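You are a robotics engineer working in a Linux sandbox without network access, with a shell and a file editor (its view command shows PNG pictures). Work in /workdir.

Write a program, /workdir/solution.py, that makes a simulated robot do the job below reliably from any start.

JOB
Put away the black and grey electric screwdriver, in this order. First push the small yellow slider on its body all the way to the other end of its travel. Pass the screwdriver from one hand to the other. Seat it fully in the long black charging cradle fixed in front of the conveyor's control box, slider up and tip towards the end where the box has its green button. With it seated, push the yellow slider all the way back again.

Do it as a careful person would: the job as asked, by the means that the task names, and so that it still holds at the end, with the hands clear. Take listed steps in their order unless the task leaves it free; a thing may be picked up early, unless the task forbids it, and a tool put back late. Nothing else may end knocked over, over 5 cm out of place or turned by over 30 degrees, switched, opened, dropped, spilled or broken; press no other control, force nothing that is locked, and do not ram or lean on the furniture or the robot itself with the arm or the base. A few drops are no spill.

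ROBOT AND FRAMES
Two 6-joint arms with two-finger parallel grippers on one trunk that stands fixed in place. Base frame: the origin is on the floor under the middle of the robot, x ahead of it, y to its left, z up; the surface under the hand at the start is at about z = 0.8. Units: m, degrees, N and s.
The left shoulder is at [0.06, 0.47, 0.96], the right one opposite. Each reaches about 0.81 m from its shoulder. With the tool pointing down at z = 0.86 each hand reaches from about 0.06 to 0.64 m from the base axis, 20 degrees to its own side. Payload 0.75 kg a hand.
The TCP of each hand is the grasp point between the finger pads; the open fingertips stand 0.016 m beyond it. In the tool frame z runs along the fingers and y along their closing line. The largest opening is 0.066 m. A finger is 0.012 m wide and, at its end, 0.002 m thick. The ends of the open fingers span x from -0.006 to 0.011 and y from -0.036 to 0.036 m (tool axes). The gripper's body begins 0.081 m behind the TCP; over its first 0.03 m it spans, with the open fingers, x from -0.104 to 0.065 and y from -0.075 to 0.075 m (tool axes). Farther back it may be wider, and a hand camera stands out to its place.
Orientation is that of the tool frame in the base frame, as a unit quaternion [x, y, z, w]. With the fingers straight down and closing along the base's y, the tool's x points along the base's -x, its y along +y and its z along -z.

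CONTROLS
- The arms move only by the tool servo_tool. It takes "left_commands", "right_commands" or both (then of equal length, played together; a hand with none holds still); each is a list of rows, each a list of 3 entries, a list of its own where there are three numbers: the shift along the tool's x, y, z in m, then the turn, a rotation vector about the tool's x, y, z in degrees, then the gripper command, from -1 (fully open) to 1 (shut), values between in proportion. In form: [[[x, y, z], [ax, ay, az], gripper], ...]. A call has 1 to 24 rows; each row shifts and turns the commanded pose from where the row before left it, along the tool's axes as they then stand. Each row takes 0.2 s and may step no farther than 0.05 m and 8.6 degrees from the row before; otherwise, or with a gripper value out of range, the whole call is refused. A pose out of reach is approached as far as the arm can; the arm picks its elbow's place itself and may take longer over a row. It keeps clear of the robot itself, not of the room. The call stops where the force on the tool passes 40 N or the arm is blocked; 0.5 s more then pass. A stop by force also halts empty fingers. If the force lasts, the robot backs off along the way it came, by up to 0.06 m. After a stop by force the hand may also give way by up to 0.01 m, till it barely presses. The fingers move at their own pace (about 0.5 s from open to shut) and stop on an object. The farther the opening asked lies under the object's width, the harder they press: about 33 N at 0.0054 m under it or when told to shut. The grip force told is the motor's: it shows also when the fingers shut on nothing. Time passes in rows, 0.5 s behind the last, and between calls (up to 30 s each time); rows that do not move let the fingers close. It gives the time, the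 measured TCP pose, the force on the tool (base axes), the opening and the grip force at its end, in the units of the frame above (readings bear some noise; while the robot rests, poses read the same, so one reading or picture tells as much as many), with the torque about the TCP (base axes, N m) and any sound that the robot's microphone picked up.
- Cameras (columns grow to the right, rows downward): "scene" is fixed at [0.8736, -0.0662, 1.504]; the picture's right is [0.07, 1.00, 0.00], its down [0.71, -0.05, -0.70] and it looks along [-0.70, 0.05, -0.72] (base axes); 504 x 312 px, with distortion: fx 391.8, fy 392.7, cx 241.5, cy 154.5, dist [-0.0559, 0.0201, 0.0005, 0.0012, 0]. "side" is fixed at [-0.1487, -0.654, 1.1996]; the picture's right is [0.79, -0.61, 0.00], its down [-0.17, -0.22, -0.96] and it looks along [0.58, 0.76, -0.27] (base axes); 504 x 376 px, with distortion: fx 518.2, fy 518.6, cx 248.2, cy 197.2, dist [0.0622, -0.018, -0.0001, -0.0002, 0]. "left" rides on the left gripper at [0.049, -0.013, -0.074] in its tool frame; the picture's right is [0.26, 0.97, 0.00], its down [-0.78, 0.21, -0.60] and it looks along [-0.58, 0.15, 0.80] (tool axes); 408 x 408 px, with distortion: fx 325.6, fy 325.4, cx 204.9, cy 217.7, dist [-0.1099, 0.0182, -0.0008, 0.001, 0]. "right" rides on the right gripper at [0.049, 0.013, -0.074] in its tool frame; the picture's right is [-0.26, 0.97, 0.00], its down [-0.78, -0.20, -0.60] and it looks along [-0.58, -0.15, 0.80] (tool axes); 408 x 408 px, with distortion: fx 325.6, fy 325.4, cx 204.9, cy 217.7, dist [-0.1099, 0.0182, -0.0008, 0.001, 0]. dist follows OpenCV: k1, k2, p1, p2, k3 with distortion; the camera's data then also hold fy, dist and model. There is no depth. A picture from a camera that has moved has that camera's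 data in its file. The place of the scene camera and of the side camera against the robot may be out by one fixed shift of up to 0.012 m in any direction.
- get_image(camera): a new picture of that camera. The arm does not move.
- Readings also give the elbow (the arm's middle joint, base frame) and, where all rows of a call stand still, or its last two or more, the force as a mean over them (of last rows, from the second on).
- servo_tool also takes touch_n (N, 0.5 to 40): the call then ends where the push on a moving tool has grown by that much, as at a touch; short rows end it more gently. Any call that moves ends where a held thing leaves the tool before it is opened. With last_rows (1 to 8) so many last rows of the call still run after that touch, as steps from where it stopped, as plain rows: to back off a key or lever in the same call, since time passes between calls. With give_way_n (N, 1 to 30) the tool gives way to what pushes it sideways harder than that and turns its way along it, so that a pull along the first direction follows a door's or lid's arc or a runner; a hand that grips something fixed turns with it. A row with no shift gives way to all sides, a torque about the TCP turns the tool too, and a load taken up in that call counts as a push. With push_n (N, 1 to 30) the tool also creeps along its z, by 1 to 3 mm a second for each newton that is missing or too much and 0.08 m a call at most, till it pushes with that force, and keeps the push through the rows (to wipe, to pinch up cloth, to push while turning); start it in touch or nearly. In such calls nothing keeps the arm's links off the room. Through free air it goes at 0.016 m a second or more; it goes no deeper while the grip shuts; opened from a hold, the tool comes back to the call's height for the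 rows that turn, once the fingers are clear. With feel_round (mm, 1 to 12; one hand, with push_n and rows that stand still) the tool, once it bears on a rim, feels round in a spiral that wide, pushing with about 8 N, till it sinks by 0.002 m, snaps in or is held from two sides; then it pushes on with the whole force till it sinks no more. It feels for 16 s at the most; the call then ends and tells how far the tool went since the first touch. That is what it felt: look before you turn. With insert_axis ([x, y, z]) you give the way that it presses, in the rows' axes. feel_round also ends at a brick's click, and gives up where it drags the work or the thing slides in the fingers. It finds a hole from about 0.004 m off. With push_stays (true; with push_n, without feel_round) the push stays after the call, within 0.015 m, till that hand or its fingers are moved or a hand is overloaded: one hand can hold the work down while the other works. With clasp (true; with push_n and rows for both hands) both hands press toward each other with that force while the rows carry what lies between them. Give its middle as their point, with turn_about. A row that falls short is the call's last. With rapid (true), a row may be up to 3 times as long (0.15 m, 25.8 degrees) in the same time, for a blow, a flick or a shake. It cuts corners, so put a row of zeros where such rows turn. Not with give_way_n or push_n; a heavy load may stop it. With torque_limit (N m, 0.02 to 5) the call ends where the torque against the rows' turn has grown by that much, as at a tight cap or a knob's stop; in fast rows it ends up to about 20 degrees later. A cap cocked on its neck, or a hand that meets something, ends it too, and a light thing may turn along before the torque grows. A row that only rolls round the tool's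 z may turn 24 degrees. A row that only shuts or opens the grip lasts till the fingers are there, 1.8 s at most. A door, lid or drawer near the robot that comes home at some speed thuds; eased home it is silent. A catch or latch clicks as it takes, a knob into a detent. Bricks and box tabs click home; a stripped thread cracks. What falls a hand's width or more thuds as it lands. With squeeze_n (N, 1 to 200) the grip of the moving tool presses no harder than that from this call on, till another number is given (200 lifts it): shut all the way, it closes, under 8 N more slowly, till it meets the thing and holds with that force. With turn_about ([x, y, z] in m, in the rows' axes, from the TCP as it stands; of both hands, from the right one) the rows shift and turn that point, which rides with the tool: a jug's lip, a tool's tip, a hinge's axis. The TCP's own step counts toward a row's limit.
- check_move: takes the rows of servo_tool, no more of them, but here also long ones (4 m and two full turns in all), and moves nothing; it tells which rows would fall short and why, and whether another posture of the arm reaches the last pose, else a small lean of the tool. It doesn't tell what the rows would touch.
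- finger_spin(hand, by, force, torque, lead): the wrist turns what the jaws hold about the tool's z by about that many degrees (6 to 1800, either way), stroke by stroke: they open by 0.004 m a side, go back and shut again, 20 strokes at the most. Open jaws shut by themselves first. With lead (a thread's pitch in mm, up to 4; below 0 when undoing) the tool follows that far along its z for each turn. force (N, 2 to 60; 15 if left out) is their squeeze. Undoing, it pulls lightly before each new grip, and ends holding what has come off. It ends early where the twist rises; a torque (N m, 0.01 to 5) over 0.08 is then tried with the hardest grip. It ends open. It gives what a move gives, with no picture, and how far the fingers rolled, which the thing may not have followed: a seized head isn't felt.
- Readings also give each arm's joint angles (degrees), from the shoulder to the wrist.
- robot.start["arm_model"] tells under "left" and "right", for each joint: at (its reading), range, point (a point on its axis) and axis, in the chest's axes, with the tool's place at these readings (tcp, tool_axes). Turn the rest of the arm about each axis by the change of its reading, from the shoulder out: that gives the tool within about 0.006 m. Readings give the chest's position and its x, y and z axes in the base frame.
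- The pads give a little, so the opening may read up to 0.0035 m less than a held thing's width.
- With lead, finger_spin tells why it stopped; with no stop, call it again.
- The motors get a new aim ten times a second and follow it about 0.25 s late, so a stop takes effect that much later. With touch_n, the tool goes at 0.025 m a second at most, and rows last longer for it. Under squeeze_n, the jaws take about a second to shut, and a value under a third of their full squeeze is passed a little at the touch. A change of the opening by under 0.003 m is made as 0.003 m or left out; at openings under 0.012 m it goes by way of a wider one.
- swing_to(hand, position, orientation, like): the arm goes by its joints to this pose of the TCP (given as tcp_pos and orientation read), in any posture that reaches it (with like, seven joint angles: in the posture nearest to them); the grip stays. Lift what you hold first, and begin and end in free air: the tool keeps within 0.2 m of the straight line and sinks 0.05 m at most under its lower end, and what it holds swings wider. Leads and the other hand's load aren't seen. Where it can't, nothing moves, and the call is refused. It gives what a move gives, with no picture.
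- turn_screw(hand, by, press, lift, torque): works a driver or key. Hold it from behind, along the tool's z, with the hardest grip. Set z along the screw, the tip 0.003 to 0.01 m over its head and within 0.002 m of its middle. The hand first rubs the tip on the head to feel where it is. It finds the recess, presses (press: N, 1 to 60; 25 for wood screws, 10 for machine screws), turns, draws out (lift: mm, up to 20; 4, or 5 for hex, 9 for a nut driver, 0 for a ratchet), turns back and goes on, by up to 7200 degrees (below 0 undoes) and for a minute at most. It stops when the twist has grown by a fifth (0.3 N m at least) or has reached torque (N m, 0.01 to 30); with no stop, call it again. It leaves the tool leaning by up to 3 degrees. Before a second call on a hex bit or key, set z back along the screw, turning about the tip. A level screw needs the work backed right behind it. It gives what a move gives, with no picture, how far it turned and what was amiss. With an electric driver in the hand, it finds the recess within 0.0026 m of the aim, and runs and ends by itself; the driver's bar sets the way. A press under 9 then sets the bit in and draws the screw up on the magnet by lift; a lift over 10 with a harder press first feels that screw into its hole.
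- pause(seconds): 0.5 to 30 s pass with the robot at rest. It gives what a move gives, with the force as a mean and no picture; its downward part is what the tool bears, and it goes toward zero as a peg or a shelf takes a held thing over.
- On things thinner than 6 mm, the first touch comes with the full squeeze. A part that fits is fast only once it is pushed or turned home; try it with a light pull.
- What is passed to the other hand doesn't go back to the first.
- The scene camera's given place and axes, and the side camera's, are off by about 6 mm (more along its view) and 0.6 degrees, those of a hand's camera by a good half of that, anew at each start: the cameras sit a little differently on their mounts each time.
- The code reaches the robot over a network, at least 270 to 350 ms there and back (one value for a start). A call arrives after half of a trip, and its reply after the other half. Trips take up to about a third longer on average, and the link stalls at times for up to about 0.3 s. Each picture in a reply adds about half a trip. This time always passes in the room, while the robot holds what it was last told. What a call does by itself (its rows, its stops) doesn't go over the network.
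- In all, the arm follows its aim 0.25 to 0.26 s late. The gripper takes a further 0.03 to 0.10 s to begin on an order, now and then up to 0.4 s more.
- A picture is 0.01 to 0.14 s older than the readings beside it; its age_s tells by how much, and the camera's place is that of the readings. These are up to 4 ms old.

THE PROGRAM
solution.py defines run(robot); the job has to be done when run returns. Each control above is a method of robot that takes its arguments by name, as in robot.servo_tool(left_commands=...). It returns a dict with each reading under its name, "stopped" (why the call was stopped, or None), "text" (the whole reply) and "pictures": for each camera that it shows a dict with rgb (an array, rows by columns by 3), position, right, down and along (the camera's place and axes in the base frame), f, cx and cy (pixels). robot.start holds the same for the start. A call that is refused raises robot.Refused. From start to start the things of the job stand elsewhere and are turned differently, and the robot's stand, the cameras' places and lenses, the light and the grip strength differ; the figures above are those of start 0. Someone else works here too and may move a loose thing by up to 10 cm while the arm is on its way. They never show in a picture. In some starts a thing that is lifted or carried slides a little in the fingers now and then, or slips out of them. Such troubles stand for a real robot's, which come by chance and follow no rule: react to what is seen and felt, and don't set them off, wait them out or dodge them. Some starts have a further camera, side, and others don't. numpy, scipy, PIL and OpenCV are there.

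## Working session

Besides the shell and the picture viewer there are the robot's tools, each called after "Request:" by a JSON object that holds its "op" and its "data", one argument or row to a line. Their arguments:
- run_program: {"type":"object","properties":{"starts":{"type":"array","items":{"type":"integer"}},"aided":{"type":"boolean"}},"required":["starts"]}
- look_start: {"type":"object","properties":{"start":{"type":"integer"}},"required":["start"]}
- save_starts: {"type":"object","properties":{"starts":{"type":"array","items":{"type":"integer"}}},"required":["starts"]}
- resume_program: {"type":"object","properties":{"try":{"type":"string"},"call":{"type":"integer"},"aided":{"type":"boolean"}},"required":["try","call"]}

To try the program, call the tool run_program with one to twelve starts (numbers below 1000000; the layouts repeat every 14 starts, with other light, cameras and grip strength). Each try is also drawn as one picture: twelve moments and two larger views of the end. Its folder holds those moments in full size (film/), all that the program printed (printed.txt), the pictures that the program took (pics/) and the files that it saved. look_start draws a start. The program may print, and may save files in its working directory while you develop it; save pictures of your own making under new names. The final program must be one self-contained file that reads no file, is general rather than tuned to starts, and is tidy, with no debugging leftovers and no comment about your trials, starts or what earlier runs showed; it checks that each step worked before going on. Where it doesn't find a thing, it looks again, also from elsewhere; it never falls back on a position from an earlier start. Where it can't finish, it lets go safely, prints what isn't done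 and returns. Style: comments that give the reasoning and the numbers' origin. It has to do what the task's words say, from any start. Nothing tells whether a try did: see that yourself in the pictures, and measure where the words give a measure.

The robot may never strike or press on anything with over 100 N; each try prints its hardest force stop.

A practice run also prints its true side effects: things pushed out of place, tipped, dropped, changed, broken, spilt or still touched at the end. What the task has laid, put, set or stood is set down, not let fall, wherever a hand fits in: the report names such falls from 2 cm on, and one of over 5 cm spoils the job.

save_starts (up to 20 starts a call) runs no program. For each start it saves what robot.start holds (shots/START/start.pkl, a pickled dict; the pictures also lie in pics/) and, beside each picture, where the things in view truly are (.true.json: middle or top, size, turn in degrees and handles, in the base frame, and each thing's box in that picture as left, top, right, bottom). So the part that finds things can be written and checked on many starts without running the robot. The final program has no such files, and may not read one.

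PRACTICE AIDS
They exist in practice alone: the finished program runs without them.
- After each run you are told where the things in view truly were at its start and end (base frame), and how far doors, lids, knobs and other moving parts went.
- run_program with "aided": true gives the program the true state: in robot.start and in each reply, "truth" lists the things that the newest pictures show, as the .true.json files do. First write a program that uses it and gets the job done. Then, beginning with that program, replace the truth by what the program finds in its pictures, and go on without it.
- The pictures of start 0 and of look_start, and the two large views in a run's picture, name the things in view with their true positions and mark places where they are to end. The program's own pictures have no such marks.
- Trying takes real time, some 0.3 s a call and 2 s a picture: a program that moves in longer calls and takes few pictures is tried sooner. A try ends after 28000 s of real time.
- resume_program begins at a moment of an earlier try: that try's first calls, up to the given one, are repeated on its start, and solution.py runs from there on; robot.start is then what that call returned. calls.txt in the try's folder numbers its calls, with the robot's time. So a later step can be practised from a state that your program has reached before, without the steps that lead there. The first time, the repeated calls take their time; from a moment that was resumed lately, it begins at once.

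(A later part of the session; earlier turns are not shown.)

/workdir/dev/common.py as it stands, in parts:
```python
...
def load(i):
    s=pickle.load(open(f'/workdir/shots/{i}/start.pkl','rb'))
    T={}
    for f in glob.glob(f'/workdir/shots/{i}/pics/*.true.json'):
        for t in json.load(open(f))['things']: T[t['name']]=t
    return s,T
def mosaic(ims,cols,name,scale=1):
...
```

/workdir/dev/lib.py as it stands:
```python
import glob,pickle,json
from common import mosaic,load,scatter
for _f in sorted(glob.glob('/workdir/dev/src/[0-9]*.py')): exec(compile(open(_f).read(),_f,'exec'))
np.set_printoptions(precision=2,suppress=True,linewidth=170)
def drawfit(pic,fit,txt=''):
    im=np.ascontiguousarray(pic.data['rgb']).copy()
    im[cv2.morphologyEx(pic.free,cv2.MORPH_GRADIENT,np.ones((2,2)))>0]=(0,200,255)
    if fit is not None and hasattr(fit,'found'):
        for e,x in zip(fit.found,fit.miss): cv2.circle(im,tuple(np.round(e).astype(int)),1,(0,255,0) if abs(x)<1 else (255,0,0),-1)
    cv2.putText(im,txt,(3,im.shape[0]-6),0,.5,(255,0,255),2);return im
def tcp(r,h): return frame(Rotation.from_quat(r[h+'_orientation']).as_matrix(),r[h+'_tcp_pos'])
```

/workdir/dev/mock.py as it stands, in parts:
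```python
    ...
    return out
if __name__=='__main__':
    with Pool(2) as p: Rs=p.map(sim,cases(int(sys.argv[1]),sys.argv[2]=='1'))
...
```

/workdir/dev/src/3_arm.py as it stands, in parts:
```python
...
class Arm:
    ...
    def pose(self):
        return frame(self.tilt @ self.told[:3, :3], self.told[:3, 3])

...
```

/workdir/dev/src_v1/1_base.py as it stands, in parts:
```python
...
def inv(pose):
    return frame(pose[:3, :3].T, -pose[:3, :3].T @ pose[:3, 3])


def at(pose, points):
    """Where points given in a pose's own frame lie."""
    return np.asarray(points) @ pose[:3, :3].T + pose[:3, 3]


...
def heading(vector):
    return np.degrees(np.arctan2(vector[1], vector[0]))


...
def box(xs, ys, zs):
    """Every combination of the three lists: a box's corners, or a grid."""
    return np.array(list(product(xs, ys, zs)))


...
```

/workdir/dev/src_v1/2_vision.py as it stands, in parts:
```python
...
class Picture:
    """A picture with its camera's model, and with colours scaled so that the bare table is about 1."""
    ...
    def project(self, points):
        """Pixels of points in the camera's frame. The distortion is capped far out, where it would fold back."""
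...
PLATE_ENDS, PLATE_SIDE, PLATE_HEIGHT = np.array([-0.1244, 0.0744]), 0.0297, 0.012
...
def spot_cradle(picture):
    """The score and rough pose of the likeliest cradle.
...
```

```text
truly, at the start (base frame, m): screwdriver direction slider middle [0.294, -0.026, 0.841], slid to 0.0 (shut 0.0, open 0.009); electric screwdriver middle [0.289, -0.063, 0.819], turned -97.0 degrees; charging cradle top [0.517, -0.15, 0.812], turned -90.0 degrees; screwdriver bit middle [0.304, 0.061, 0.819], turned to -0.0 degrees (shut 0.0, open 360.0); screwdriver chuck middle [0.301, 0.035, 0.819], slid to -0.0 (shut 0.0, open 0.003); belt speed dial middle [0.588, -0.302, 0.87], turned to 0.0 degrees (shut -135.0, open 135.0); emergency stop button middle [0.615, -0.363, 0.884], slid to 0.0 (shut 0.0, open 0.006); belt direction switch middle [0.588, -0.247, 0.87], turned to 45.0 degrees (shut -45.0, open 45.0); lid middle [0.628, -0.51, 0.943], turned -90.0 degrees; main switch middle [0.642, -0.29, 0.87], turned to 90.0 degrees (shut 0.0, open 90.0); pan head screw middle [0.535, -0.019, 0.807], turned 137.0 degrees; red stop button middle [0.588, -0.195, 0.866], slid to -0.0 (shut 0.0, open 0.004); pan head screw middle [0.538, -0.007, 0.807], turned -62.0 degrees; pan head screw middle [0.547, 0.005, 0.807], turned 9.0 degrees; pan head screw middle [0.549, -0.008, 0.807], turned 155.0 degrees; pan head screw middle [0.546, -0.021, 0.807], turned 19.0 degrees
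truly, at the end (base frame, m): screwdriver direction slider middle [0.517, -0.116, 0.853], slid to 0.0 (shut 0.0, open 0.009); electric screwdriver middle [0.517, -0.153, 0.831], turned -90.0 degrees; charging cradle top [0.517, -0.15, 0.812], turned -90.0 degrees; belt speed dial middle [0.588, -0.302, 0.87], turned to 0.0 degrees (shut -135.0, open 135.0); emergency stop button middle [0.615, -0.363, 0.884], slid to 0.0 (shut 0.0, open 0.006); belt direction switch middle [0.588, -0.247, 0.87], turned to 45.0 degrees (shut -45.0, open 45.0); red stop button middle [0.588, -0.195, 0.866], slid to -0.0 (shut 0.0, open 0.004); lid middle [0.628, -0.51, 0.943], turned -90.0 degrees; main switch middle [0.642, -0.29, 0.87], turned to 90.0 degrees (shut 0.0, open 90.0); contact block slider middle [0.536, -0.61, 0.845], slid to 0.045 (shut 0.0, open 0.045); green start button middle [0.588, -0.148, 0.866], slid to -0.0 (shut 0.0, open 0.004); detergent bottle middle [0.628, -0.51, 0.874], turned -90.0 degrees; yellow code scanner middle [0.535, 0.61, 0.813], turned -90.0 degrees; screwdriver chuck middle [0.517, -0.054, 0.831], slid to -0.0 (shut 0.0, open 0.003); black test lead middle [0.539, -0.694, 0.866]; screwdriver bit middle [0.517, -0.028, 0.831], turned to -0.0 degrees (shut 0.0, open 360.0)
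truly, parts that move: screwdriver direction slider slides from 0 (shut) to 9 (open) mm: 0 at the start, 0 to 9 on the way, 0 at the end; screwdriver bit turns from 0 (shut) to 360 (open) degrees: -0 at the start, -0 to -0 on the way, -0 at the end; screwdriver chuck slides from 0 (shut) to 3 (open) mm: -0 at the start, -0 to -0 on the way, -0 at the end; belt speed dial turns from -135 (shut) to 135 (open) degrees: 0 at the start, 0 to 0 on the way, 0 at the end; emergency stop button slides from 0 (shut) to 6 (open) mm: 0 at the start, 0 to 0 on the way, 0 at the end; belt direction switch turns from -45 (shut) to 45 (open) degrees: 45 at the start, 45 to 45 on the way, 45 at the end; main switch turns from 0 (shut) to 90 (open) degrees: 90 at the start, 90 to 90 on the way, 90 at the end; red stop button slides from 0 (shut) to 4 (open) mm: -0 at the start, -0 to -0 on the way, -0 at the end
Done.

start 204: the program ran to its end; ended at 183 s after 90 calls; force stops 0; side effects: none; picture: runs/028_start204/film.png
truly, at the start (base frame, m): screwdriver direction slider middle [0.339, -0.02, 0.841], slid to 0.0 (shut 0.0, open 0.009); electric screwdriver middle [0.352, -0.055, 0.819], turned -69.0 degrees; charging cradle top [0.517, -0.15, 0.812], turned -90.0 degrees; screwdriver chuck middle [0.318, 0.038, 0.819], slid to -0.0 (shut 0.0, open 0.003); screwdriver bit middle [0.309, 0.062, 0.819], turned to -0.0 degrees (shut 0.0, open 360.0); pan head screw middle [0.524, -0.019, 0.807], turned 137.0 degrees; pan head screw middle [0.527, -0.007, 0.807], turned -62.0 degrees; pan head screw middle [0.536, 0.005, 0.807], turned 9.0 degrees; pan head screw middle [0.538, -0.008, 0.807], turned 155.0 degrees; pan head screw middle [0.535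, -0.021, 0.807], turned 19.0 degrees; steel screw dish middle [0.538, -0.015, 0.809], turned -90.0 degrees; pan head screw middle [0.552, 0.003, 0.807], turned 61.0 degrees; pan head screw middle [0.549, -0.007, 0.807], turned -68.0 degrees; pan head screw middle [0.548, -0.019, 0.807], turned 142.0 degrees; pan head screw middle [0.553, -0.029, 0.807], turned 168.0 degrees; pan head screw middle [0.559, -0.02, 0.807], turned 111.0 degrees
truly, at the end (base frame, m): screwdriver direction slider middle [0.517, -0.115, 0.853], slid to 0.0001 (shut 0.0, open 0.009); electric screwdriver middle [0.517, -0.152, 0.831], turned -90.0 degrees; charging cradle top [0.517, -0.15, 0.812], turned -90.0 degrees; belt speed dial middle [0.588, -0.302, 0.87], turned to 0.0 degrees (shut -135.0, open 135.0); belt direction switch middle [0.588, -0.247, 0.87], turned to 45.0 degrees (shut -45.0, open 45.0); emergency stop button middle [0.615, -0.363, 0.884], slid to 0.0 (shut 0.0, open 0.006); red stop button middle [0.588, -0.195, 0.866], slid to -0.0 (shut 0.0, open 0.004); lid middle [0.628, -0.51, 0.943], turned -90.0 degrees; main switch middle [0.642, -0.29, 0.87], turned to 90.0 degrees (shut 0.0, open 90.0); contact block slider middle [0.536, -0.61, 0.845], slid to 0.045 (shut 0.0, open 0.045); green start button middle [0.588, -0.148, 0.866], slid to -0.0 (shut 0.0, open 0.004); detergent bottle middle [0.628, -0.51, 0.874], turned -90.0 degrees; yellow code scanner middle [0.535, 0.61, 0.813], turned -90.0 degrees; scan button middle [0.535, 0.622, 0.826], slid to -0.0 (shut 0.0, open 0.002); screwdriver chuck middle [0.518, -0.053, 0.831], slid to -0.0 (shut 0.0, open 0.003); screwdriver bit middle [0.518, -0.028, 0.831], turned to 0.0 degrees (shut 0.0, open 360.0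)
truly, parts that move: screwdriver direction slider slides from 0 (shut) to 9 (open) mm: 0 at the start, 0 to 9 on the way, 0.1 at the end; screwdriver chuck slides from 0 (shut) to 3 (open) mm: -0 at the start, -0 to -0 on the way, -0 at the end; screwdriver bit turns from 0 (shut) to 360 (open) degrees: -0 at the start, -0 to -0 on the way, 0 at the end; red stop button slides from 0 (shut) to 4 (open) mm: -0 at the start, -0 to -0 on the way, -0 at the end; green start button slides from 0 (shut) to 4 (open) mm: -0 at the start, -0 to -0 on the way, -0 at the end; belt direction switch turns from -45 (shut) to 45 (open) degrees: 45 at the start, 45 to 45 on the way, 45 at the end; belt speed dial turns from -135 (shut) to 135 (open) degrees: 0 at the start, 0 to 0 on the way, 0 at the end; scan button slides from 0 (shut) to 2 (open) mm: -0 at the start, -0 to -0 on the way, -0 at the end
Done.

start 205: the program ran to its end; ended at 190 s after 91 calls; force stops 0; side effects: none; picture: runs/028_start205/film.png
truly, at the start (base frame, m): screwdriver direction slider middle [0.303, -0.02, 0.841], slid to 0.0 (shut 0.0, open 0.009); electric screwdriver middle [0.324, -0.05, 0.819], turned -55.0 degrees; charging cradle top [0.517, -0.15, 0.812], turned -90.0 degrees; screwdriver chuck middle [0.267, 0.031, 0.819], slid to -0.0 (shut 0.0, open 0.003); screwdriver bit middle [0.252, 0.052, 0.819], turned to 0.0 degrees (shut 0.0, open 360.0); belt direction switch middle [0.588, -0.247, 0.87], turned to 45.0 degrees (shut -45.0, open 45.0); red stop button middle [0.588, -0.195, 0.866], slid to -0.0 (shut 0.0, open 0.004); belt speed dial middle [0.588, -0.302, 0.87], turned to 0.0 degrees (shut -135.0, open 135.0); green start button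 middle [0.588, -0.148, 0.866], slid to -0.0 (shut 0.0, open 0.004); emergency stop button middle [0.615, -0.363, 0.884], slid to 0.0 (shut 0.0, open 0.006); main switch middle [0.642, -0.29, 0.87], turned to 90.0 degrees (shut 0.0, open 90.0); steel screw dish middle [0.605, 0.024, 0.809], turned -90.0 degrees; lid middle [0.628, -0.51, 0.943], turned -90.0 degrees; detergent bottle middle [0.628, -0.51, 0.874], turned -90.0 degrees
truly, at the end (base frame, m): screwdriver direction slider middle [0.517, -0.113, 0.853], slid to 0.0 (shut 0.0, open 0.009); electric screwdriver middle [0.517, -0.15, 0.831], turned -90.0 degrees; charging cradle top [0.517, -0.15, 0.812], turned -90.0 degrees; belt speed dial middle [0.588, -0.302, 0.87], turned to 0.0 degrees (shut -135.0, open 135.0); emergency stop button middle [0.615, -0.363, 0.884], slid to 0.0 (shut 0.0, open 0.006); belt direction switch middle [0.588, -0.247, 0.87], turned to 45.0 degrees (shut -45.0, open 45.0); red stop button middle [0.588, -0.195, 0.866], slid to -0.0 (shut 0.0, open 0.004); lid middle [0.628, -0.51, 0.943], turned -90.0 degrees; main switch middle [0.642, -0.29, 0.87], turned to 90.0 degrees (shut 0.0, open 90.0); contact block slider middle [0.536, -0.61, 0.845], slid to 0.045 (shut 0.0, open 0.045); green start button middle [0.588, -0.148, 0.866], slid to -0.0 (shut 0.0, open 0.004); detergent bottle middle [0.628, -0.51, 0.874], turned -90.0 degrees; yellow code scanner middle [0.535, 0.61, 0.813], turned -90.0 degrees; screwdriver chuck middle [0.516, -0.051, 0.831], slid to -0.0 (shut 0.0, open 0.003); black test lead middle [0.539, -0.694, 0.866]; screwdriver bit middle [0.516, -0.025, 0.831], turned to 0.0 degrees (shut 0.0, open 360.0)
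truly, parts that move: screwdriver direction slider slides from 0 (shut) to 9 (open) mm: 0 at the start, 0 to 9 on the way, 0 at the end; screwdriver chuck slides from 0 (shut) to 3 (open) mm: -0 at the start, -0 to -0 on the way, -0 at the end; screwdriver bit turns from 0 (shut) to 360 (open) degrees: 0 at the start, 0 to 0 on the way, 0 at the end; belt direction switch turns from -45 (shut) to 45 (open) degrees: 45 at the start, 45 to 45 on the way, 45 at the end; red stop button slides from 0 (shut) to 4 (open) mm: -0 at the start, -0 to -0 on the way, -0 at the end; belt speed dial turns from -135 (shut) to 135 (open) degrees: 0 at the start, 0 to 0 on the way, 0 at the end; green start button slides from 0 (shut) to 4 (open) mm: -0 at the start, -0 to -0 on the way, -0 at the end; emergency stop button slides from 0 (shut) to 6 (open) mm: 0 at the start, 0 to 0 on the way, 0 at the end
Done.

start 206: the program ran to its end; ended at 219 s after 113 calls; force stops 0; side effects: none; picture: runs/028_start206/film.png
truly, at the start (base frame, m): screwdriver direction slider middle [0.334, -0.016, 0.841], slid to 0.0 (shut 0.0, open 0.009); electric screwdriver middle [0.339, -0.053, 0.819], turned -82.0 degrees; charging cradle top [0.517, -0.1, 0.812], turned -90.0 degrees; belt direction switch middle [0.588, -0.197, 0.87], turned to 45.0 degrees (shut -45.0, open 45.0); red stop button middle [0.588, -0.145, 0.866], slid to -0.0 (shut 0.0, open 0.004); belt speed dial middle [0.588, -0.252, 0.87], turned to 0.0 degrees (shut -135.0, open 135.0); screwdriver bit middle [0.321, 0.07, 0.819], turned to -0.0 degrees (shut 0.0, open 360.0); screwdriver chuck middle [0.325, 0.045, 0.819], slid to -0.0 (shut 0.0, open 0.003); green start button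 middle [0.588, -0.098, 0.866], slid to -0.0 (shut 0.0, open 0.004); emergency stop button middle [0.615, -0.313, 0.884], slid to 0.0 (shut 0.0, open 0.006); main switch middle [0.642, -0.24, 0.87], turned to 90.0 degrees (shut 0.0, open 90.0); pan head screw middle [0.504, 0.031, 0.807], turned 137.0 degrees; pan head screw middle [0.515, 0.029, 0.807], turned 19.0 degrees; pan head screw middle [0.533, 0.021, 0.807], turned 168.0 degrees; steel screw dish middle [0.518, 0.035, 0.809], turned -90.0 degrees; pan head screw middle [0.508, 0.043, 0.807], turned -62.0 degrees
truly, at the end (base frame, m): screwdriver direction slider middle [0.518, -0.061, 0.853], slid to 0.0 (shut 0.0, open 0.009); electric screwdriver middle [0.518, -0.098, 0.831], turned -90.0 degrees; charging cradle top [0.517, -0.1, 0.812], turned -90.0 degrees; belt speed dial middle [0.588, -0.252, 0.87], turned to 0.0 degrees (shut -135.0, open 135.0); emergency stop button middle [0.615, -0.313, 0.884], slid to 0.0 (shut 0.0, open 0.006); contact block slider middle [0.536, -0.56, 0.845], slid to 0.045 (shut 0.0, open 0.045); lid middle [0.628, -0.46, 0.943], turned -90.0 degrees; belt direction switch middle [0.588, -0.197, 0.87], turned to 45.0 degrees (shut -45.0, open 45.0); detergent bottle middle [0.628, -0.46, 0.874], turned -90.0 degrees; red stop button middle [0.588, -0.145, 0.866], slid to -0.0 (shut 0.0, open 0.004); main switch middle [0.642, -0.24, 0.87], turned to 90.0 degrees (shut 0.0, open 90.0); black test lead middle [0.539, -0.644, 0.866]; green start button middle [0.588, -0.098, 0.866], slid to -0.0 (shut 0.0, open 0.004); pan head screw middle [0.516, 0.055, 0.807], turned 9.0 degrees; yellow code scanner middle [0.535, 0.66, 0.813], turned -90.0 degrees; pan head screw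 middle [0.508, 0.043, 0.807], turned -62.0 degrees
truly, parts that move: screwdriver direction slider slides from 0 (shut) to 9 (open) mm: 0 at the start, 0 to 9 on the way, 0 at the end; belt direction switch turns from -45 (shut) to 45 (open) degrees: 45 at the start, 45 to 45 on the way, 45 at the end; red stop button slides from 0 (shut) to 4 (open) mm: -0 at the start, -0 to -0 on the way, -0 at the end; belt speed dial turns from -135 (shut) to 135 (open) degrees: 0 at the start, 0 to 0 on the way, 0 at the end; screwdriver bit turns from 0 (shut) to 360 (open) degrees: -0 at the start, -0 to -0 on the way, -0 at the end; screwdriver chuck slides from 0 (shut) to 3 (open) mm: -0 at the start, -0 to -0 on the way, -0 at the end; green start button slides from 0 (shut) to 4 (open) mm: -0 at the start, -0 to -0 on the way, -0 at the end; emergency stop button slides from 0 (shut) to 6 (open) mm: 0 at the start, 0 to 0 on the way, 0 at the end
Starting over from where things are: stopped in row 7 (left hand): the held thing left the tool; the commanded pose is now the measured one
Done.

start 207: the program ran to its end; ended at 215 s after 111 calls; force stops 0; side effects: none; picture: runs/028_start207/film.png
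truly, at the start (base frame, m): screwdriver direction slider middle [0.339, 0.331, 0.841], slid to 0.0 (shut 0.0, open 0.009); electric screwdriver middle [0.376, 0.331, 0.819], turned 0.0 degrees; charging cradle top [0.567, -0.1, 0.812], turned -90.0 degrees; screwdriver chuck middle [0.277, 0.331, 0.819], slid to -0.0 (shut 0.0, open 0.003); screwdriver bit middle [0.251, 0.33, 0.819], turned to -0.0 degrees (shut 0.0, open 360.0); green start button middle [0.638, -0.098, 0.866], slid to -0.0 (shut 0.0, open 0.004); steel screw dish middle [0.655, 0.204, 0.809], turned -90.0 degrees; red stop button middle [0.638, -0.145, 0.866], slid to -0.0 (shut 0.0, open 0.004); yellow code scanner middle [0.585, 0.66, 0.813], turned -90.0 degrees; scan button middle [0.585, 0.672, 0.826], slid to -0.0 (shut 0.0, open 0.002); belt direction switch middle [0.638, -0.197, 0.87], turned to 45.0 degrees (shut -45.0, open 45.0)
truly, at the end (base frame, m): screwdriver direction slider middle [0.568, -0.063, 0.853], slid to 0.0 (shut 0.0, open 0.009); electric screwdriver middle [0.568, -0.1, 0.831], turned -90.0 degrees; charging cradle top [0.567, -0.1, 0.812], turned -90.0 degrees; belt speed dial middle [0.638, -0.252, 0.87], turned to 0.0 degrees (shut -135.0, open 135.0); contact block slider middle [0.586, -0.56, 0.845], slid to 0.045 (shut 0.0, open 0.045); emergency stop button middle [0.665, -0.313, 0.884], slid to 0.0 (shut 0.0, open 0.006); lid middle [0.678, -0.46, 0.943], turned -90.0 degrees; belt direction switch middle [0.638, -0.197, 0.87], turned to 45.0 degrees (shut -45.0, open 45.0); detergent bottle middle [0.678, -0.46, 0.874], turned -90.0 degrees; red stop button middle [0.638, -0.145, 0.866], slid to -0.0 (shut 0.0, open 0.004); black test lead middle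 [0.589, -0.644, 0.866]; main switch middle [0.692, -0.24, 0.87], turned to 90.0 degrees (shut 0.0, open 90.0); steel screw dish middle [0.655, 0.204, 0.809], turned -90.0 degrees; green start button middle [0.638, -0.098, 0.866], slid to -0.0 (shut 0.0, open 0.004)
truly, parts that move: screwdriver direction slider slides from 0 (shut) to 9 (open) mm: 0 at the start, 0 to 9 on the way, 0 at the end; screwdriver chuck slides from 0 (shut) to 3 (open) mm: -0 at the start, -0 to -0 on the way, -0 at the end; screwdriver bit turns from 0 (shut) to 360 (open) degrees: -0 at the start, -0 to -0 on the way, -0 at the end; green start button slides from 0 (shut) to 4 (open) mm: -0 at the start, -0 to -0 on the way, -0 at the end; red stop button slides from 0 (shut) to 4 (open) mm: -0 at the start, -0 to -0 on the way, -0 at the end; scan button slides from 0 (shut) to 2 (open) mm: -0 at the start, -0 to -0 on the way, -0 at the end; belt direction switch turns from -45 (shut) to 45 (open) degrees: 45 at the start, 45 to 45 on the way, 45 at the end; belt speed dial turns from -135 (shut) to 135 (open) degrees: 0 at the start, 0 to 0 on the way, 0 at the end
Starting over from where things are: stopped in row 10 (left hand): the held thing left the tool; the commanded pose is now the measured one
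Done.

start 208: the program ran to its end; ended at 205 s after 108 calls; force stops 0; side effects: none; picture: runs/028_start208/film.png
truly, at the start (base frame, m): screwdriver direction slider middle [0.375, 0.064, 0.841], slid to 0.0 (shut 0.0, open 0.009); electric screwdriver middle [0.368, 0.028, 0.819], turned -102.0 degrees; charging cradle top [0.517, -0.05, 0.812], turned -90.0 degrees; screwdriver bit middle [0.394, 0.15, 0.819], turned to 0.0 degrees (shut 0.0, open 360.0); screwdriver chuck middle [0.389, 0.125, 0.819], slid to -0.0 (shut 0.0, open 0.003); pan head screw middle [0.506, 0.106, 0.807], turned 9.0 degrees; pan head screw middle [0.522, 0.103, 0.807], turned 61.0 degrees; steel screw dish middle [0.508, 0.085, 0.809], turned -90.0 degrees; belt direction switch middle [0.588, -0.147, 0.87], turned to 45.0 degrees (shut -45.0, open 45.0); red stop button middle [0.588, -0.095, 0.866], slid to -0.0 (shut 0.0, open 0.004); belt speed dial middle [0.588, -0.202, 0.87], turned to 0.0 degrees (shut -135.0, open 135.0); green start button middle [0.588, -0.048, 0.866], slid to -0.0 (shut 0.0, open 0.004); emergency stop button middle [0.615, -0.263, 0.884], slid to 0.0 (shut 0.0, open 0.006); main switch middle [0.642, -0.19, 0.87], turned to 90.0 degrees (shut 0.0, open 90.0); lid middle [0.628, -0.41, 0.943], turned -90.0 degrees; detergent bottle middle [0.628, -0.41, 0.874], turned -90.0 degrees
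truly, at the end (base frame, m): screwdriver direction slider middle [0.518, -0.011, 0.853], slid to 0.0 (shut 0.0, open 0.009); electric screwdriver middle [0.518, -0.048, 0.831], turned -90.0 degrees; charging cradle top [0.517, -0.05, 0.812], turned -90.0 degrees; contact block slider middle [0.536, -0.51, 0.845], slid to 0.045 (shut 0.0, open 0.045); lid middle [0.628, -0.41, 0.943], turned -90.0 degrees; emergency stop button middle [0.615, -0.263, 0.884], slid to 0.0 (shut 0.0, open 0.006); belt speed dial middle [0.588, -0.202, 0.87], turned to 0.0 degrees (shut -135.0, open 135.0); detergent bottle middle [0.628, -0.41, 0.874], turned -90.0 degrees; black test lead middle [0.539, -0.594, 0.866]; belt direction switch middle [0.588, -0.147, 0.87], turned to 45.0 degrees (shut -45.0, open 45.0); screwdriver bit middle [0.518, 0.076, 0.831], turned to 0.0 degrees (shut 0.0, open 360.0); steel screw dish middle [0.508, 0.085, 0.809], turned -90.0 degrees; test supply switch middle [0.48, -0.695, 0.884], turned to -45.0 degrees (shut -45.0, open 45.0); main switch middle [0.642, -0.19, 0.87], turned to 90.0 degrees (shut 0.0, open 90.0); red stop button middle [0.588, -0.095, 0.866], slid to -0.0 (shut 0.0, open 0.004); screwdriver chuck middle [0.518, 0.051, 0.831], slid to -0.0 (shut 0.0, open 0.003)
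truly, parts that move: screwdriver direction slider slides from 0 (shut) to 9 (open) mm: 0 at the start, 0 to 9 on the way, 0 at the end; screwdriver bit turns from 0 (shut) to 360 (open) degrees: 0 at the start, 0 to 0 on the way, 0 at the end; screwdriver chuck slides from 0 (shut) to 3 (open) mm: -0 at the start, -0 to -0 on the way, -0 at the end; belt direction switch turns from -45 (shut) to 45 (open) degrees: 45 at the start, 45 to 45 on the way, 45 at the end; red stop button slides from 0 (shut) to 4 (open) mm: -0 at the start, -0 to -0 on the way, -0 at the end; belt speed dial turns from -135 (shut) to 135 (open) degrees: 0 at the start, 0 to 0 on the way, 0 at the end; green start button slides from 0 (shut) to 4 (open) mm: -0 at the start, -0 to -0 on the way, -0 at the end; emergency stop button slides from 0 (shut) to 6 (open) mm: 0 at the start, 0 to 0 on the way, 0 at the end
Starting over from where things are: stopped in row 6 (left hand): the held thing left the tool; the commanded pose is now the measured one
Done.

start 209: the program ran to its end; ended at 242 s after 115 calls; force stops 0; side effects: none; picture: runs/028_start209/film.png
truly, at the start (base frame, m): screwdriver direction slider middle [0.416, 0.013, 0.841], slid to 0.0 (shut 0.0, open 0.009); electric screwdriver middle [0.43, -0.022, 0.819], turned -68.0 degrees; charging cradle top [0.567, -0.15, 0.812], turned -90.0 degrees; screwdriver bit middle [0.383, 0.094, 0.819], turned to 0.0 degrees (shut 0.0, open 360.0); screwdriver chuck middle [0.392, 0.07, 0.819], slid to -0.0 (shut 0.0, open 0.003); belt direction switch middle [0.638, -0.247, 0.87], turned to 45.0 degrees (shut -45.0, open 45.0); red stop button middle [0.638, -0.195, 0.866], slid to -0.0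 (shut 0.0, open 0.004); belt speed dial middle [0.638, -0.302, 0.87], turned to 0.0 degrees (shut -135.0, open 135.0); green start button middle [0.638, -0.148, 0.866], slid to -0.0 (shut 0.0, open 0.004); emergency stop button middle [0.665, -0.363, 0.884], slid to 0.0 (shut 0.0, open 0.006); main switch middle [0.692, -0.29, 0.87], turned to 90.0 degrees (shut 0.0, open 90.0); steel screw dish middle [0.655, -0.05, 0.809], turned -90.0 degrees; lid middle [0.678, -0.51, 0.943], turned -90.0 degrees
truly, at the end (base frame, m): screwdriver direction slider middle [0.568, -0.111, 0.853], slid to 0.0 (shut 0.0, open 0.009); electric screwdriver middle [0.568, -0.148, 0.831], turned -90.0 degrees; charging cradle top [0.567, -0.15, 0.812], turned -90.0 degrees; belt speed dial middle [0.638, -0.302, 0.87], turned to 0.0 degrees (shut -135.0, open 135.0); belt direction switch middle [0.638, -0.247, 0.87], turned to 45.0 degrees (shut -45.0, open 45.0); emergency stop button middle [0.665, -0.363, 0.884], slid to 0.0 (shut 0.0, open 0.006); red stop button middle [0.638, -0.195, 0.866], slid to -0.0 (shut 0.0, open 0.004); lid middle [0.678, -0.51, 0.943], turned -90.0 degrees; contact block slider middle [0.586, -0.61, 0.845], slid to 0.045 (shut 0.0, open 0.045); green start button middle [0.638, -0.148, 0.866], slid to -0.0 (shut 0.0, open 0.004); main switch middle [0.692, -0.29, 0.87], turned to 90.0 degrees (shut 0.0, open 90.0); yellow code scanner middle [0.585, 0.61, 0.813], turned -90.0 degrees; detergent bottle middle [0.678, -0.51, 0.874], turned -90.0 degrees; screwdriver chuck middle [0.568, -0.049, 0.831], slid to -0.0 (shut 0.0, open 0.003)
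truly, parts that move: screwdriver direction slider slides from 0 (shut) to 9 (open) mm: 0 at the start, 0 to 9 on the way, 0 at the end; screwdriver bit turns from 0 (shut) to 360 (open) degrees: 0 at the start, 0 to 0 on the way, -0 at the end; screwdriver chuck slides from 0 (shut) to 3 (open) mm: -0 at the start, -0 to -0 on the way, -0 at the end; belt direction switch turns from -45 (shut) to 45 (open) degrees: 45 at the start, 45 to 45 on the way, 45 at the end; red stop button slides from 0 (shut) to 4 (open) mm: -0 at the start, -0 to -0 on the way, -0 at the end; belt speed dial turns from -135 (shut) to 135 (open) degrees: 0 at the start, 0 to 0 on the way, 0 at the end; green start button slides from 0 (shut) to 4 (open) mm: -0 at the start, -0 to -0 on the way, -0 at the end; emergency stop button slides from 0 (shut) to 6 (open) mm: 0 at the start, 0 to 0 on the way, 0 at the end
Done.

start 210: the program ran to its end; ended at 178 s after 88 calls; force stops 0; side effects: none; picture: runs/028_start210/film.png
truly, at the start (base frame, m): screwdriver direction slider middle [0.316, 0.063, 0.841], slid to 0.0 (shut 0.0, open 0.009); electric screwdriver middle [0.353, 0.069, 0.819], turned 10.0 degrees; charging cradle top [0.517, -0.15, 0.812], turned -90.0 degrees; screwdriver chuck middle [0.255, 0.052, 0.819], slid to -0.0 (shut 0.0, open 0.003); screwdriver bit middle [0.23, 0.048, 0.819], turned to -0.0 degrees (shut 0.0, open 360.0); green start button middle [0.588, -0.148, 0.866], slid to -0.0 (shut 0.0, open 0.004); red stop button middle [0.588, -0.195, 0.866], slid to -0.0 (shut 0.0, open 0.004); belt direction switch middle [0.588, -0.247, 0.87], turned to 45.0 degrees (shut -45.0, open 45.0); belt speed dial middle [0.588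, -0.302, 0.87], turned to 0.0 degrees (shut -135.0, open 135.0); steel screw dish middle [0.605, 0.136, 0.809], turned -90.0 degrees; main switch middle [0.642, -0.29, 0.87], turned to 90.0 degrees (shut 0.0, open 90.0); emergency stop button middle [0.615, -0.363, 0.884], slid to 0.0 (shut 0.0, open 0.006)
truly, at the end (base frame, m): screwdriver direction slider middle [0.518, -0.114, 0.853], slid to 0.0 (shut 0.0, open 0.009); electric screwdriver middle [0.518, -0.151, 0.831], turned -90.0 degrees; charging cradle top [0.517, -0.15, 0.812], turned -90.0 degrees; belt speed dial middle [0.588, -0.302, 0.87], turned to 0.0 degrees (shut -135.0, open 135.0); emergency stop button middle [0.615, -0.363, 0.884], slid to 0.0 (shut 0.0, open 0.006); belt direction switch middle [0.588, -0.247, 0.87], turned to 45.0 degrees (shut -45.0, open 45.0); red stop button middle [0.588, -0.195, 0.866], slid to -0.0 (shut 0.0, open 0.004); lid middle [0.628, -0.51, 0.943], turned -90.0 degrees; main switch middle [0.642, -0.29, 0.87], turned to 90.0 degrees (shut 0.0, open 90.0); contact block slider middle [0.536, -0.61, 0.845], slid to 0.045 (shut 0.0, open 0.045); green start button middle [0.588, -0.148, 0.866], slid to -0.0 (shut 0.0, open 0.004); detergent bottle middle [0.628, -0.51, 0.874], turned -90.0 degrees; yellow code scanner middle [0.535, 0.61, 0.813], turned -90.0 degrees; screwdriver chuck middle [0.518, -0.052, 0.831], slid to -0.0 (shut 0.0, open 0.003); steel screw dish middle [0.605, 0.136, 0.809], turned -90.0 degrees; black test lead middle [0.539, -0.694, 0.866]
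truly, parts that move: screwdriver direction slider slides from 0 (shut) to 9 (open) mm: 0 at the start, 0 to 9 on the way, 0 at the end; screwdriver chuck slides from 0 (shut) to 3 (open) mm: -0 at the start, -0 to -0 on the way, -0 at the end; screwdriver bit turns from 0 (shut) to 360 (open) degrees: -0 at the start, -0 to -0 on the way, 0 at the end; green start button slides from 0 (shut) to 4 (open) mm: -0 at the start, -0 to -0 on the way, -0 at the end; red stop button slides from 0 (shut) to 4 (open) mm: -0 at the start, -0 to -0 on the way, -0 at the end; belt direction switch turns from -45 (shut) to 45 (open) degrees: 45 at the start, 45 to 45 on the way, 45 at the end; belt speed dial turns from -135 (shut) to 135 (open) degrees: 0 at the start, 0 to 0 on the way, 0 at the end; main switch turns from 0 (shut) to 90 (open) degrees: 90 at the start, 90 to 90 on the way, 90 at the end
Done.

start 211: the program ran to its end; ended at 174 s after 90 calls; force stops 0; side effects: none; picture: runs/028_start211/film.png
truly, at the start (base frame, m): screwdriver direction slider middle [0.407, 0.184, 0.841], slid to 0.0 (shut 0.0, open 0.009); electric screwdriver middle [0.423, 0.151, 0.819], turned -65.0 degrees; charging cradle top [0.517, -0.1, 0.812], turned -90.0 degrees; green start button middle [0.588, -0.098, 0.866], slid to -0.0 (shut 0.0, open 0.004); red stop button middle [0.588, -0.145, 0.866], slid to -0.0 (shut 0.0, open 0.004); belt direction switch middle [0.588, -0.197, 0.87], turned to 45.0 degrees (shut -45.0, open 45.0); screwdriver chuck middle [0.381, 0.241, 0.819], slid to -0.0 (shut 0.0, open 0.003); screwdriver bit middle [0.371, 0.264, 0.819], turned to 0.0 degrees (shut 0.0, open 360.0); belt speed dial middle [0.588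, -0.252, 0.87], turned to 0.0 degrees (shut -135.0, open 135.0); main switch middle [0.642, -0.24, 0.87], turned to 90.0 degrees (shut 0.0, open 90.0); steel screw dish middle [0.605, 0.101, 0.809], turned -90.0 degrees; emergency stop button middle [0.615, -0.313, 0.884], slid to 0.0 (shut 0.0, open 0.006)
truly, at the end (base frame, m): screwdriver direction slider middle [0.518, -0.063, 0.853], slid to 0.0 (shut 0.0, open 0.009); electric screwdriver middle [0.518, -0.1, 0.831], turned -90.0 degrees; charging cradle top [0.517, -0.1, 0.812], turned -90.0 degrees; belt speed dial middle [0.588, -0.252, 0.87], turned to 0.0 degrees (shut -135.0, open 135.0); emergency stop button middle [0.615, -0.313, 0.884], slid to 0.0 (shut 0.0, open 0.006); contact block slider middle [0.536, -0.56, 0.845], slid to 0.045 (shut 0.0, open 0.045); lid middle [0.628, -0.46, 0.943], turned -90.0 degrees; belt direction switch middle [0.588, -0.197, 0.87], turned to 45.0 degrees (shut -45.0, open 45.0); detergent bottle middle [0.628, -0.46, 0.874], turned -90.0 degrees; red stop button middle [0.588, -0.145, 0.866], slid to -0.0 (shut 0.0, open 0.004); main switch middle [0.642, -0.24, 0.87], turned to 90.0 degrees (shut 0.0, open 90.0); black test lead middle [0.539, -0.644, 0.866]; green start button middle [0.588, -0.098, 0.866], slid to -0.0 (shut 0.0, open 0.004); screwdriver bit middle [0.518, 0.025, 0.831], turned to 0.0 degrees (shut 0.0, open 360.0); sponge tub middle [0.626, -0.59, 0.82], turned -90.0 degrees; test supply switch middle [0.48, -0.745, 0.884], turned to -45.0 degrees (shut -45.0, open 45.0)
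truly, parts that move: screwdriver direction slider slides from 0 (shut) to 9 (open) mm: 0 at the start, 0 to 9 on the way, 0 at the end; green start button slides from 0 (shut) to 4 (open) mm: -0 at the start, -0 to -0 on the way, -0 at the end; red stop button slides from 0 (shut) to 4 (open) mm: -0 at the start, -0 to -0 on the way, -0 at the end; belt direction switch turns from -45 (shut) to 45 (open) degrees: 45 at the start, 45 to 45 on the way, 45 at the end; screwdriver chuck slides from 0 (shut) to 3 (open) mm: -0 at the start, -0 to -0 on the way, -0 at the end; screwdriver bit turns from 0 (shut) to 360 (open) degrees: 0 at the start, 0 to 0 on the way, 0 at the end; belt speed dial turns from -135 (shut) to 135 (open) degrees: 0 at the start, 0 to 0 on the way, 0 at the end; main switch turns from 0 (shut) to 90 (open) degrees: 90 at the start, 90 to 90 on the way, 90 at the end
Done.
```

```bash
cd /workdir/runs; python - <<'E'
import cv2,numpy as np
ims=[]
for s in (209,206,207,208):
    im=cv2.imread(f'028_start{s}/film.png')[:600].copy();cv2.putText(im,str(s),(60,30),0,1,(0,255,255),2);ims.append(im)
cv2.imwrite('/workdir/view/a.png',np.vstack(ims[:2]));cv2.imwrite('/workdir/view/b.png',np.vstack(ims[2:]))
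E
for s in 209 210; do awk '{printf "%s", ($4=="get_image"?"I":".")} END{print ""}' 028_start$s/calls.txt; done; ls 028_start209/pics | grep png | tr '\n' ' '
```

```text
.IIII.I..I..I..I..I..I..I.I.I.I.I..I.I..IIII.II.I.I.I......I..I.I..I...I..I.I.I.I...I..I......I..I.I.........I..I..
.IIII.I..I.I..IIII.II.I.I.I.........I...I.I..I...I..I.I.I.I...I.I......I..I.I.......I.I.
000_left.png 000_right.png 000_scene.png 000_side.png 002_scene.png 003_side.png 004_right.png 005_left.png 008_right.png 012_right.png 016_right.png 020_right.png 024_right.png 028_right.png 032_right.png 034_right.png 037_right.png 040_right.png 043_right.png 047_right.png 049_right.png 054_scene.png 055_side.png 056_left.png 057_right.png 060_left.png 061_left.png 064_left.png 066_left.png 069_left.png 077_left.png 081_left.png 084_left.png 087_left.png 092_left.png 096_right.png 098_right.png 101_right.png 103_right.png 108_right.png 112_right.png 120_right.png 124_right.png 126_right.png 137_right.png 141_right.png 
```

View /workdir/view/a.png

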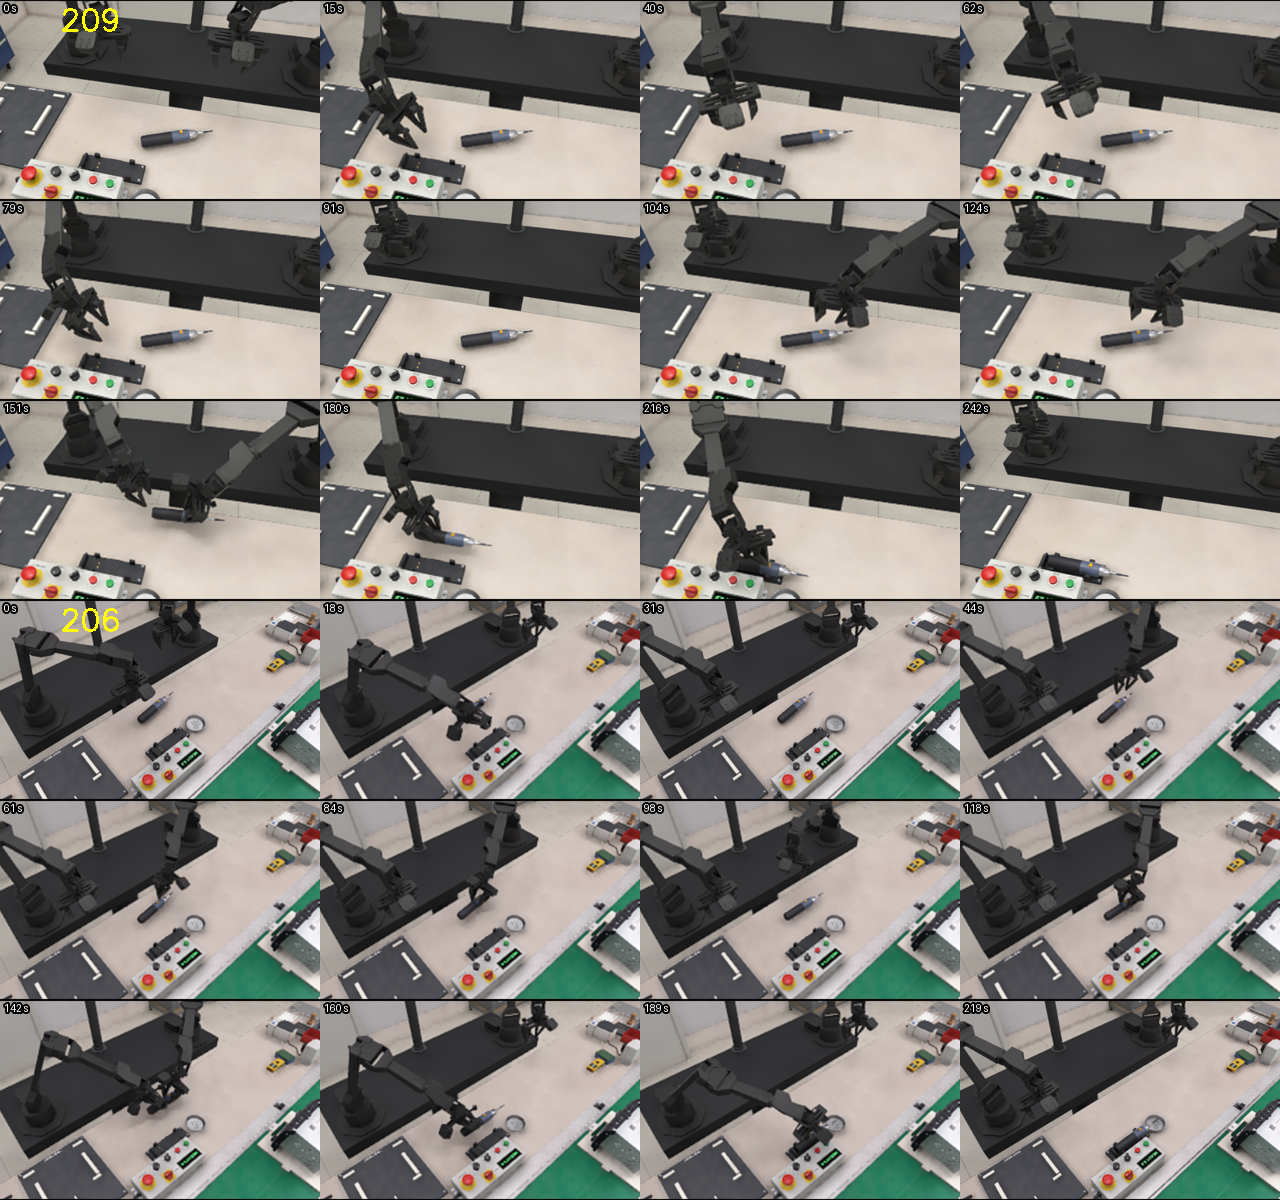

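View /workdir/view/b.png

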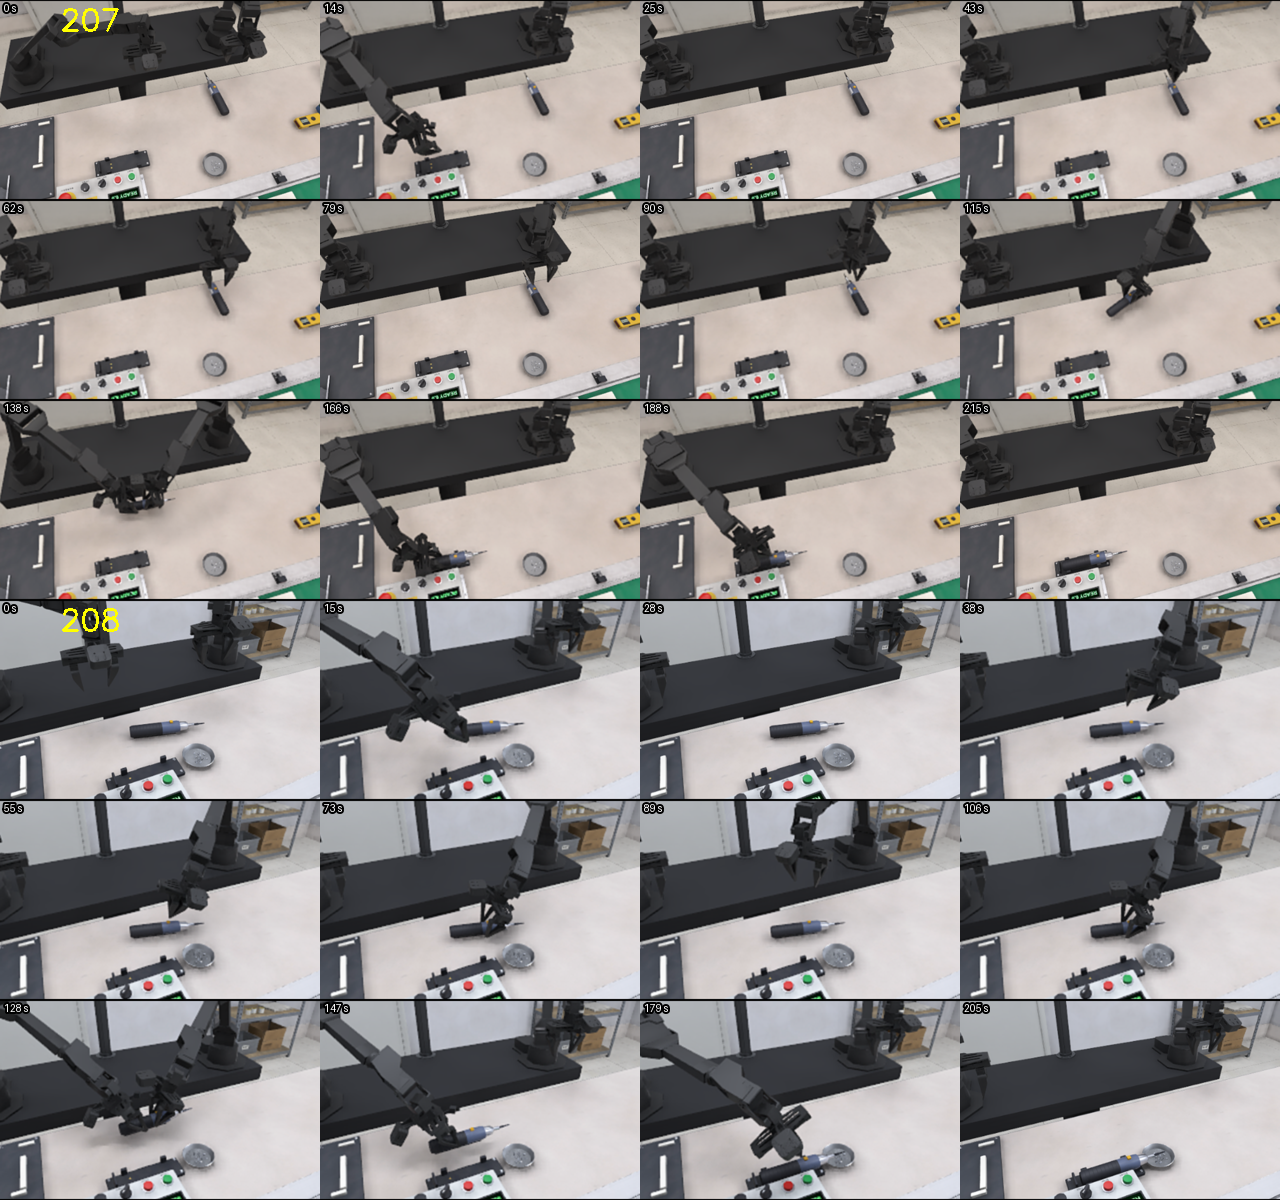

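```bash
cd /workdir/dev; cat > c209.py <<'E'
from lib import *
import sys
def P(run,n,gain=None):
    d=json.load(open(f'../runs/{run}/pics/{n}.json'));d['rgb']=cv2.imread(f'../runs/{run}/pics/{n}.png')[...,::-1].copy();d.setdefault('f',d.get('fx'));return Picture(d,gain)
if __name__=='__main__':
  run='028_start209';g=P(run,'000_right').gain;ims=[]
  for n in ['008','012','016','020','024','028','043','047']:
    p=P(run,n+'_right',g);s,pose=spot_cradle(p);im=p.data['rgb'].copy()
    if pose is not None:
        uv=p.project(at(inv(p.pose)@pose,box(PLATE_ENDS,[-PLATE_SIDE,PLATE_SIDE],[0])[[0,1,3,2]]));cv2.polylines(im,[np.rint(uv).astype(np.int32)],True,(255,0,0))
        print(n,round(s,2),pose[:3,3]*1000,round(heading(pose[:,0])),p.pose[:3,3])
    cv2.putText(im,n,(3,20),0,.6,(255,0,255),2);ims.append(im)
  mosaic(ims,4,'a.png',.85)
E
python c209.py
```

```text
008 0.59 [ 574.78 -171.1   812.  ] 89 [ 0.44 -0.22  1.04]
016 0.67 [ 563.33 -168.01  812.  ] 91 [ 0.43 -0.21  1.04]
024 0.6 [ 569.97 -170.3   812.  ] 89 [ 0.47 -0.22  1.04]
```

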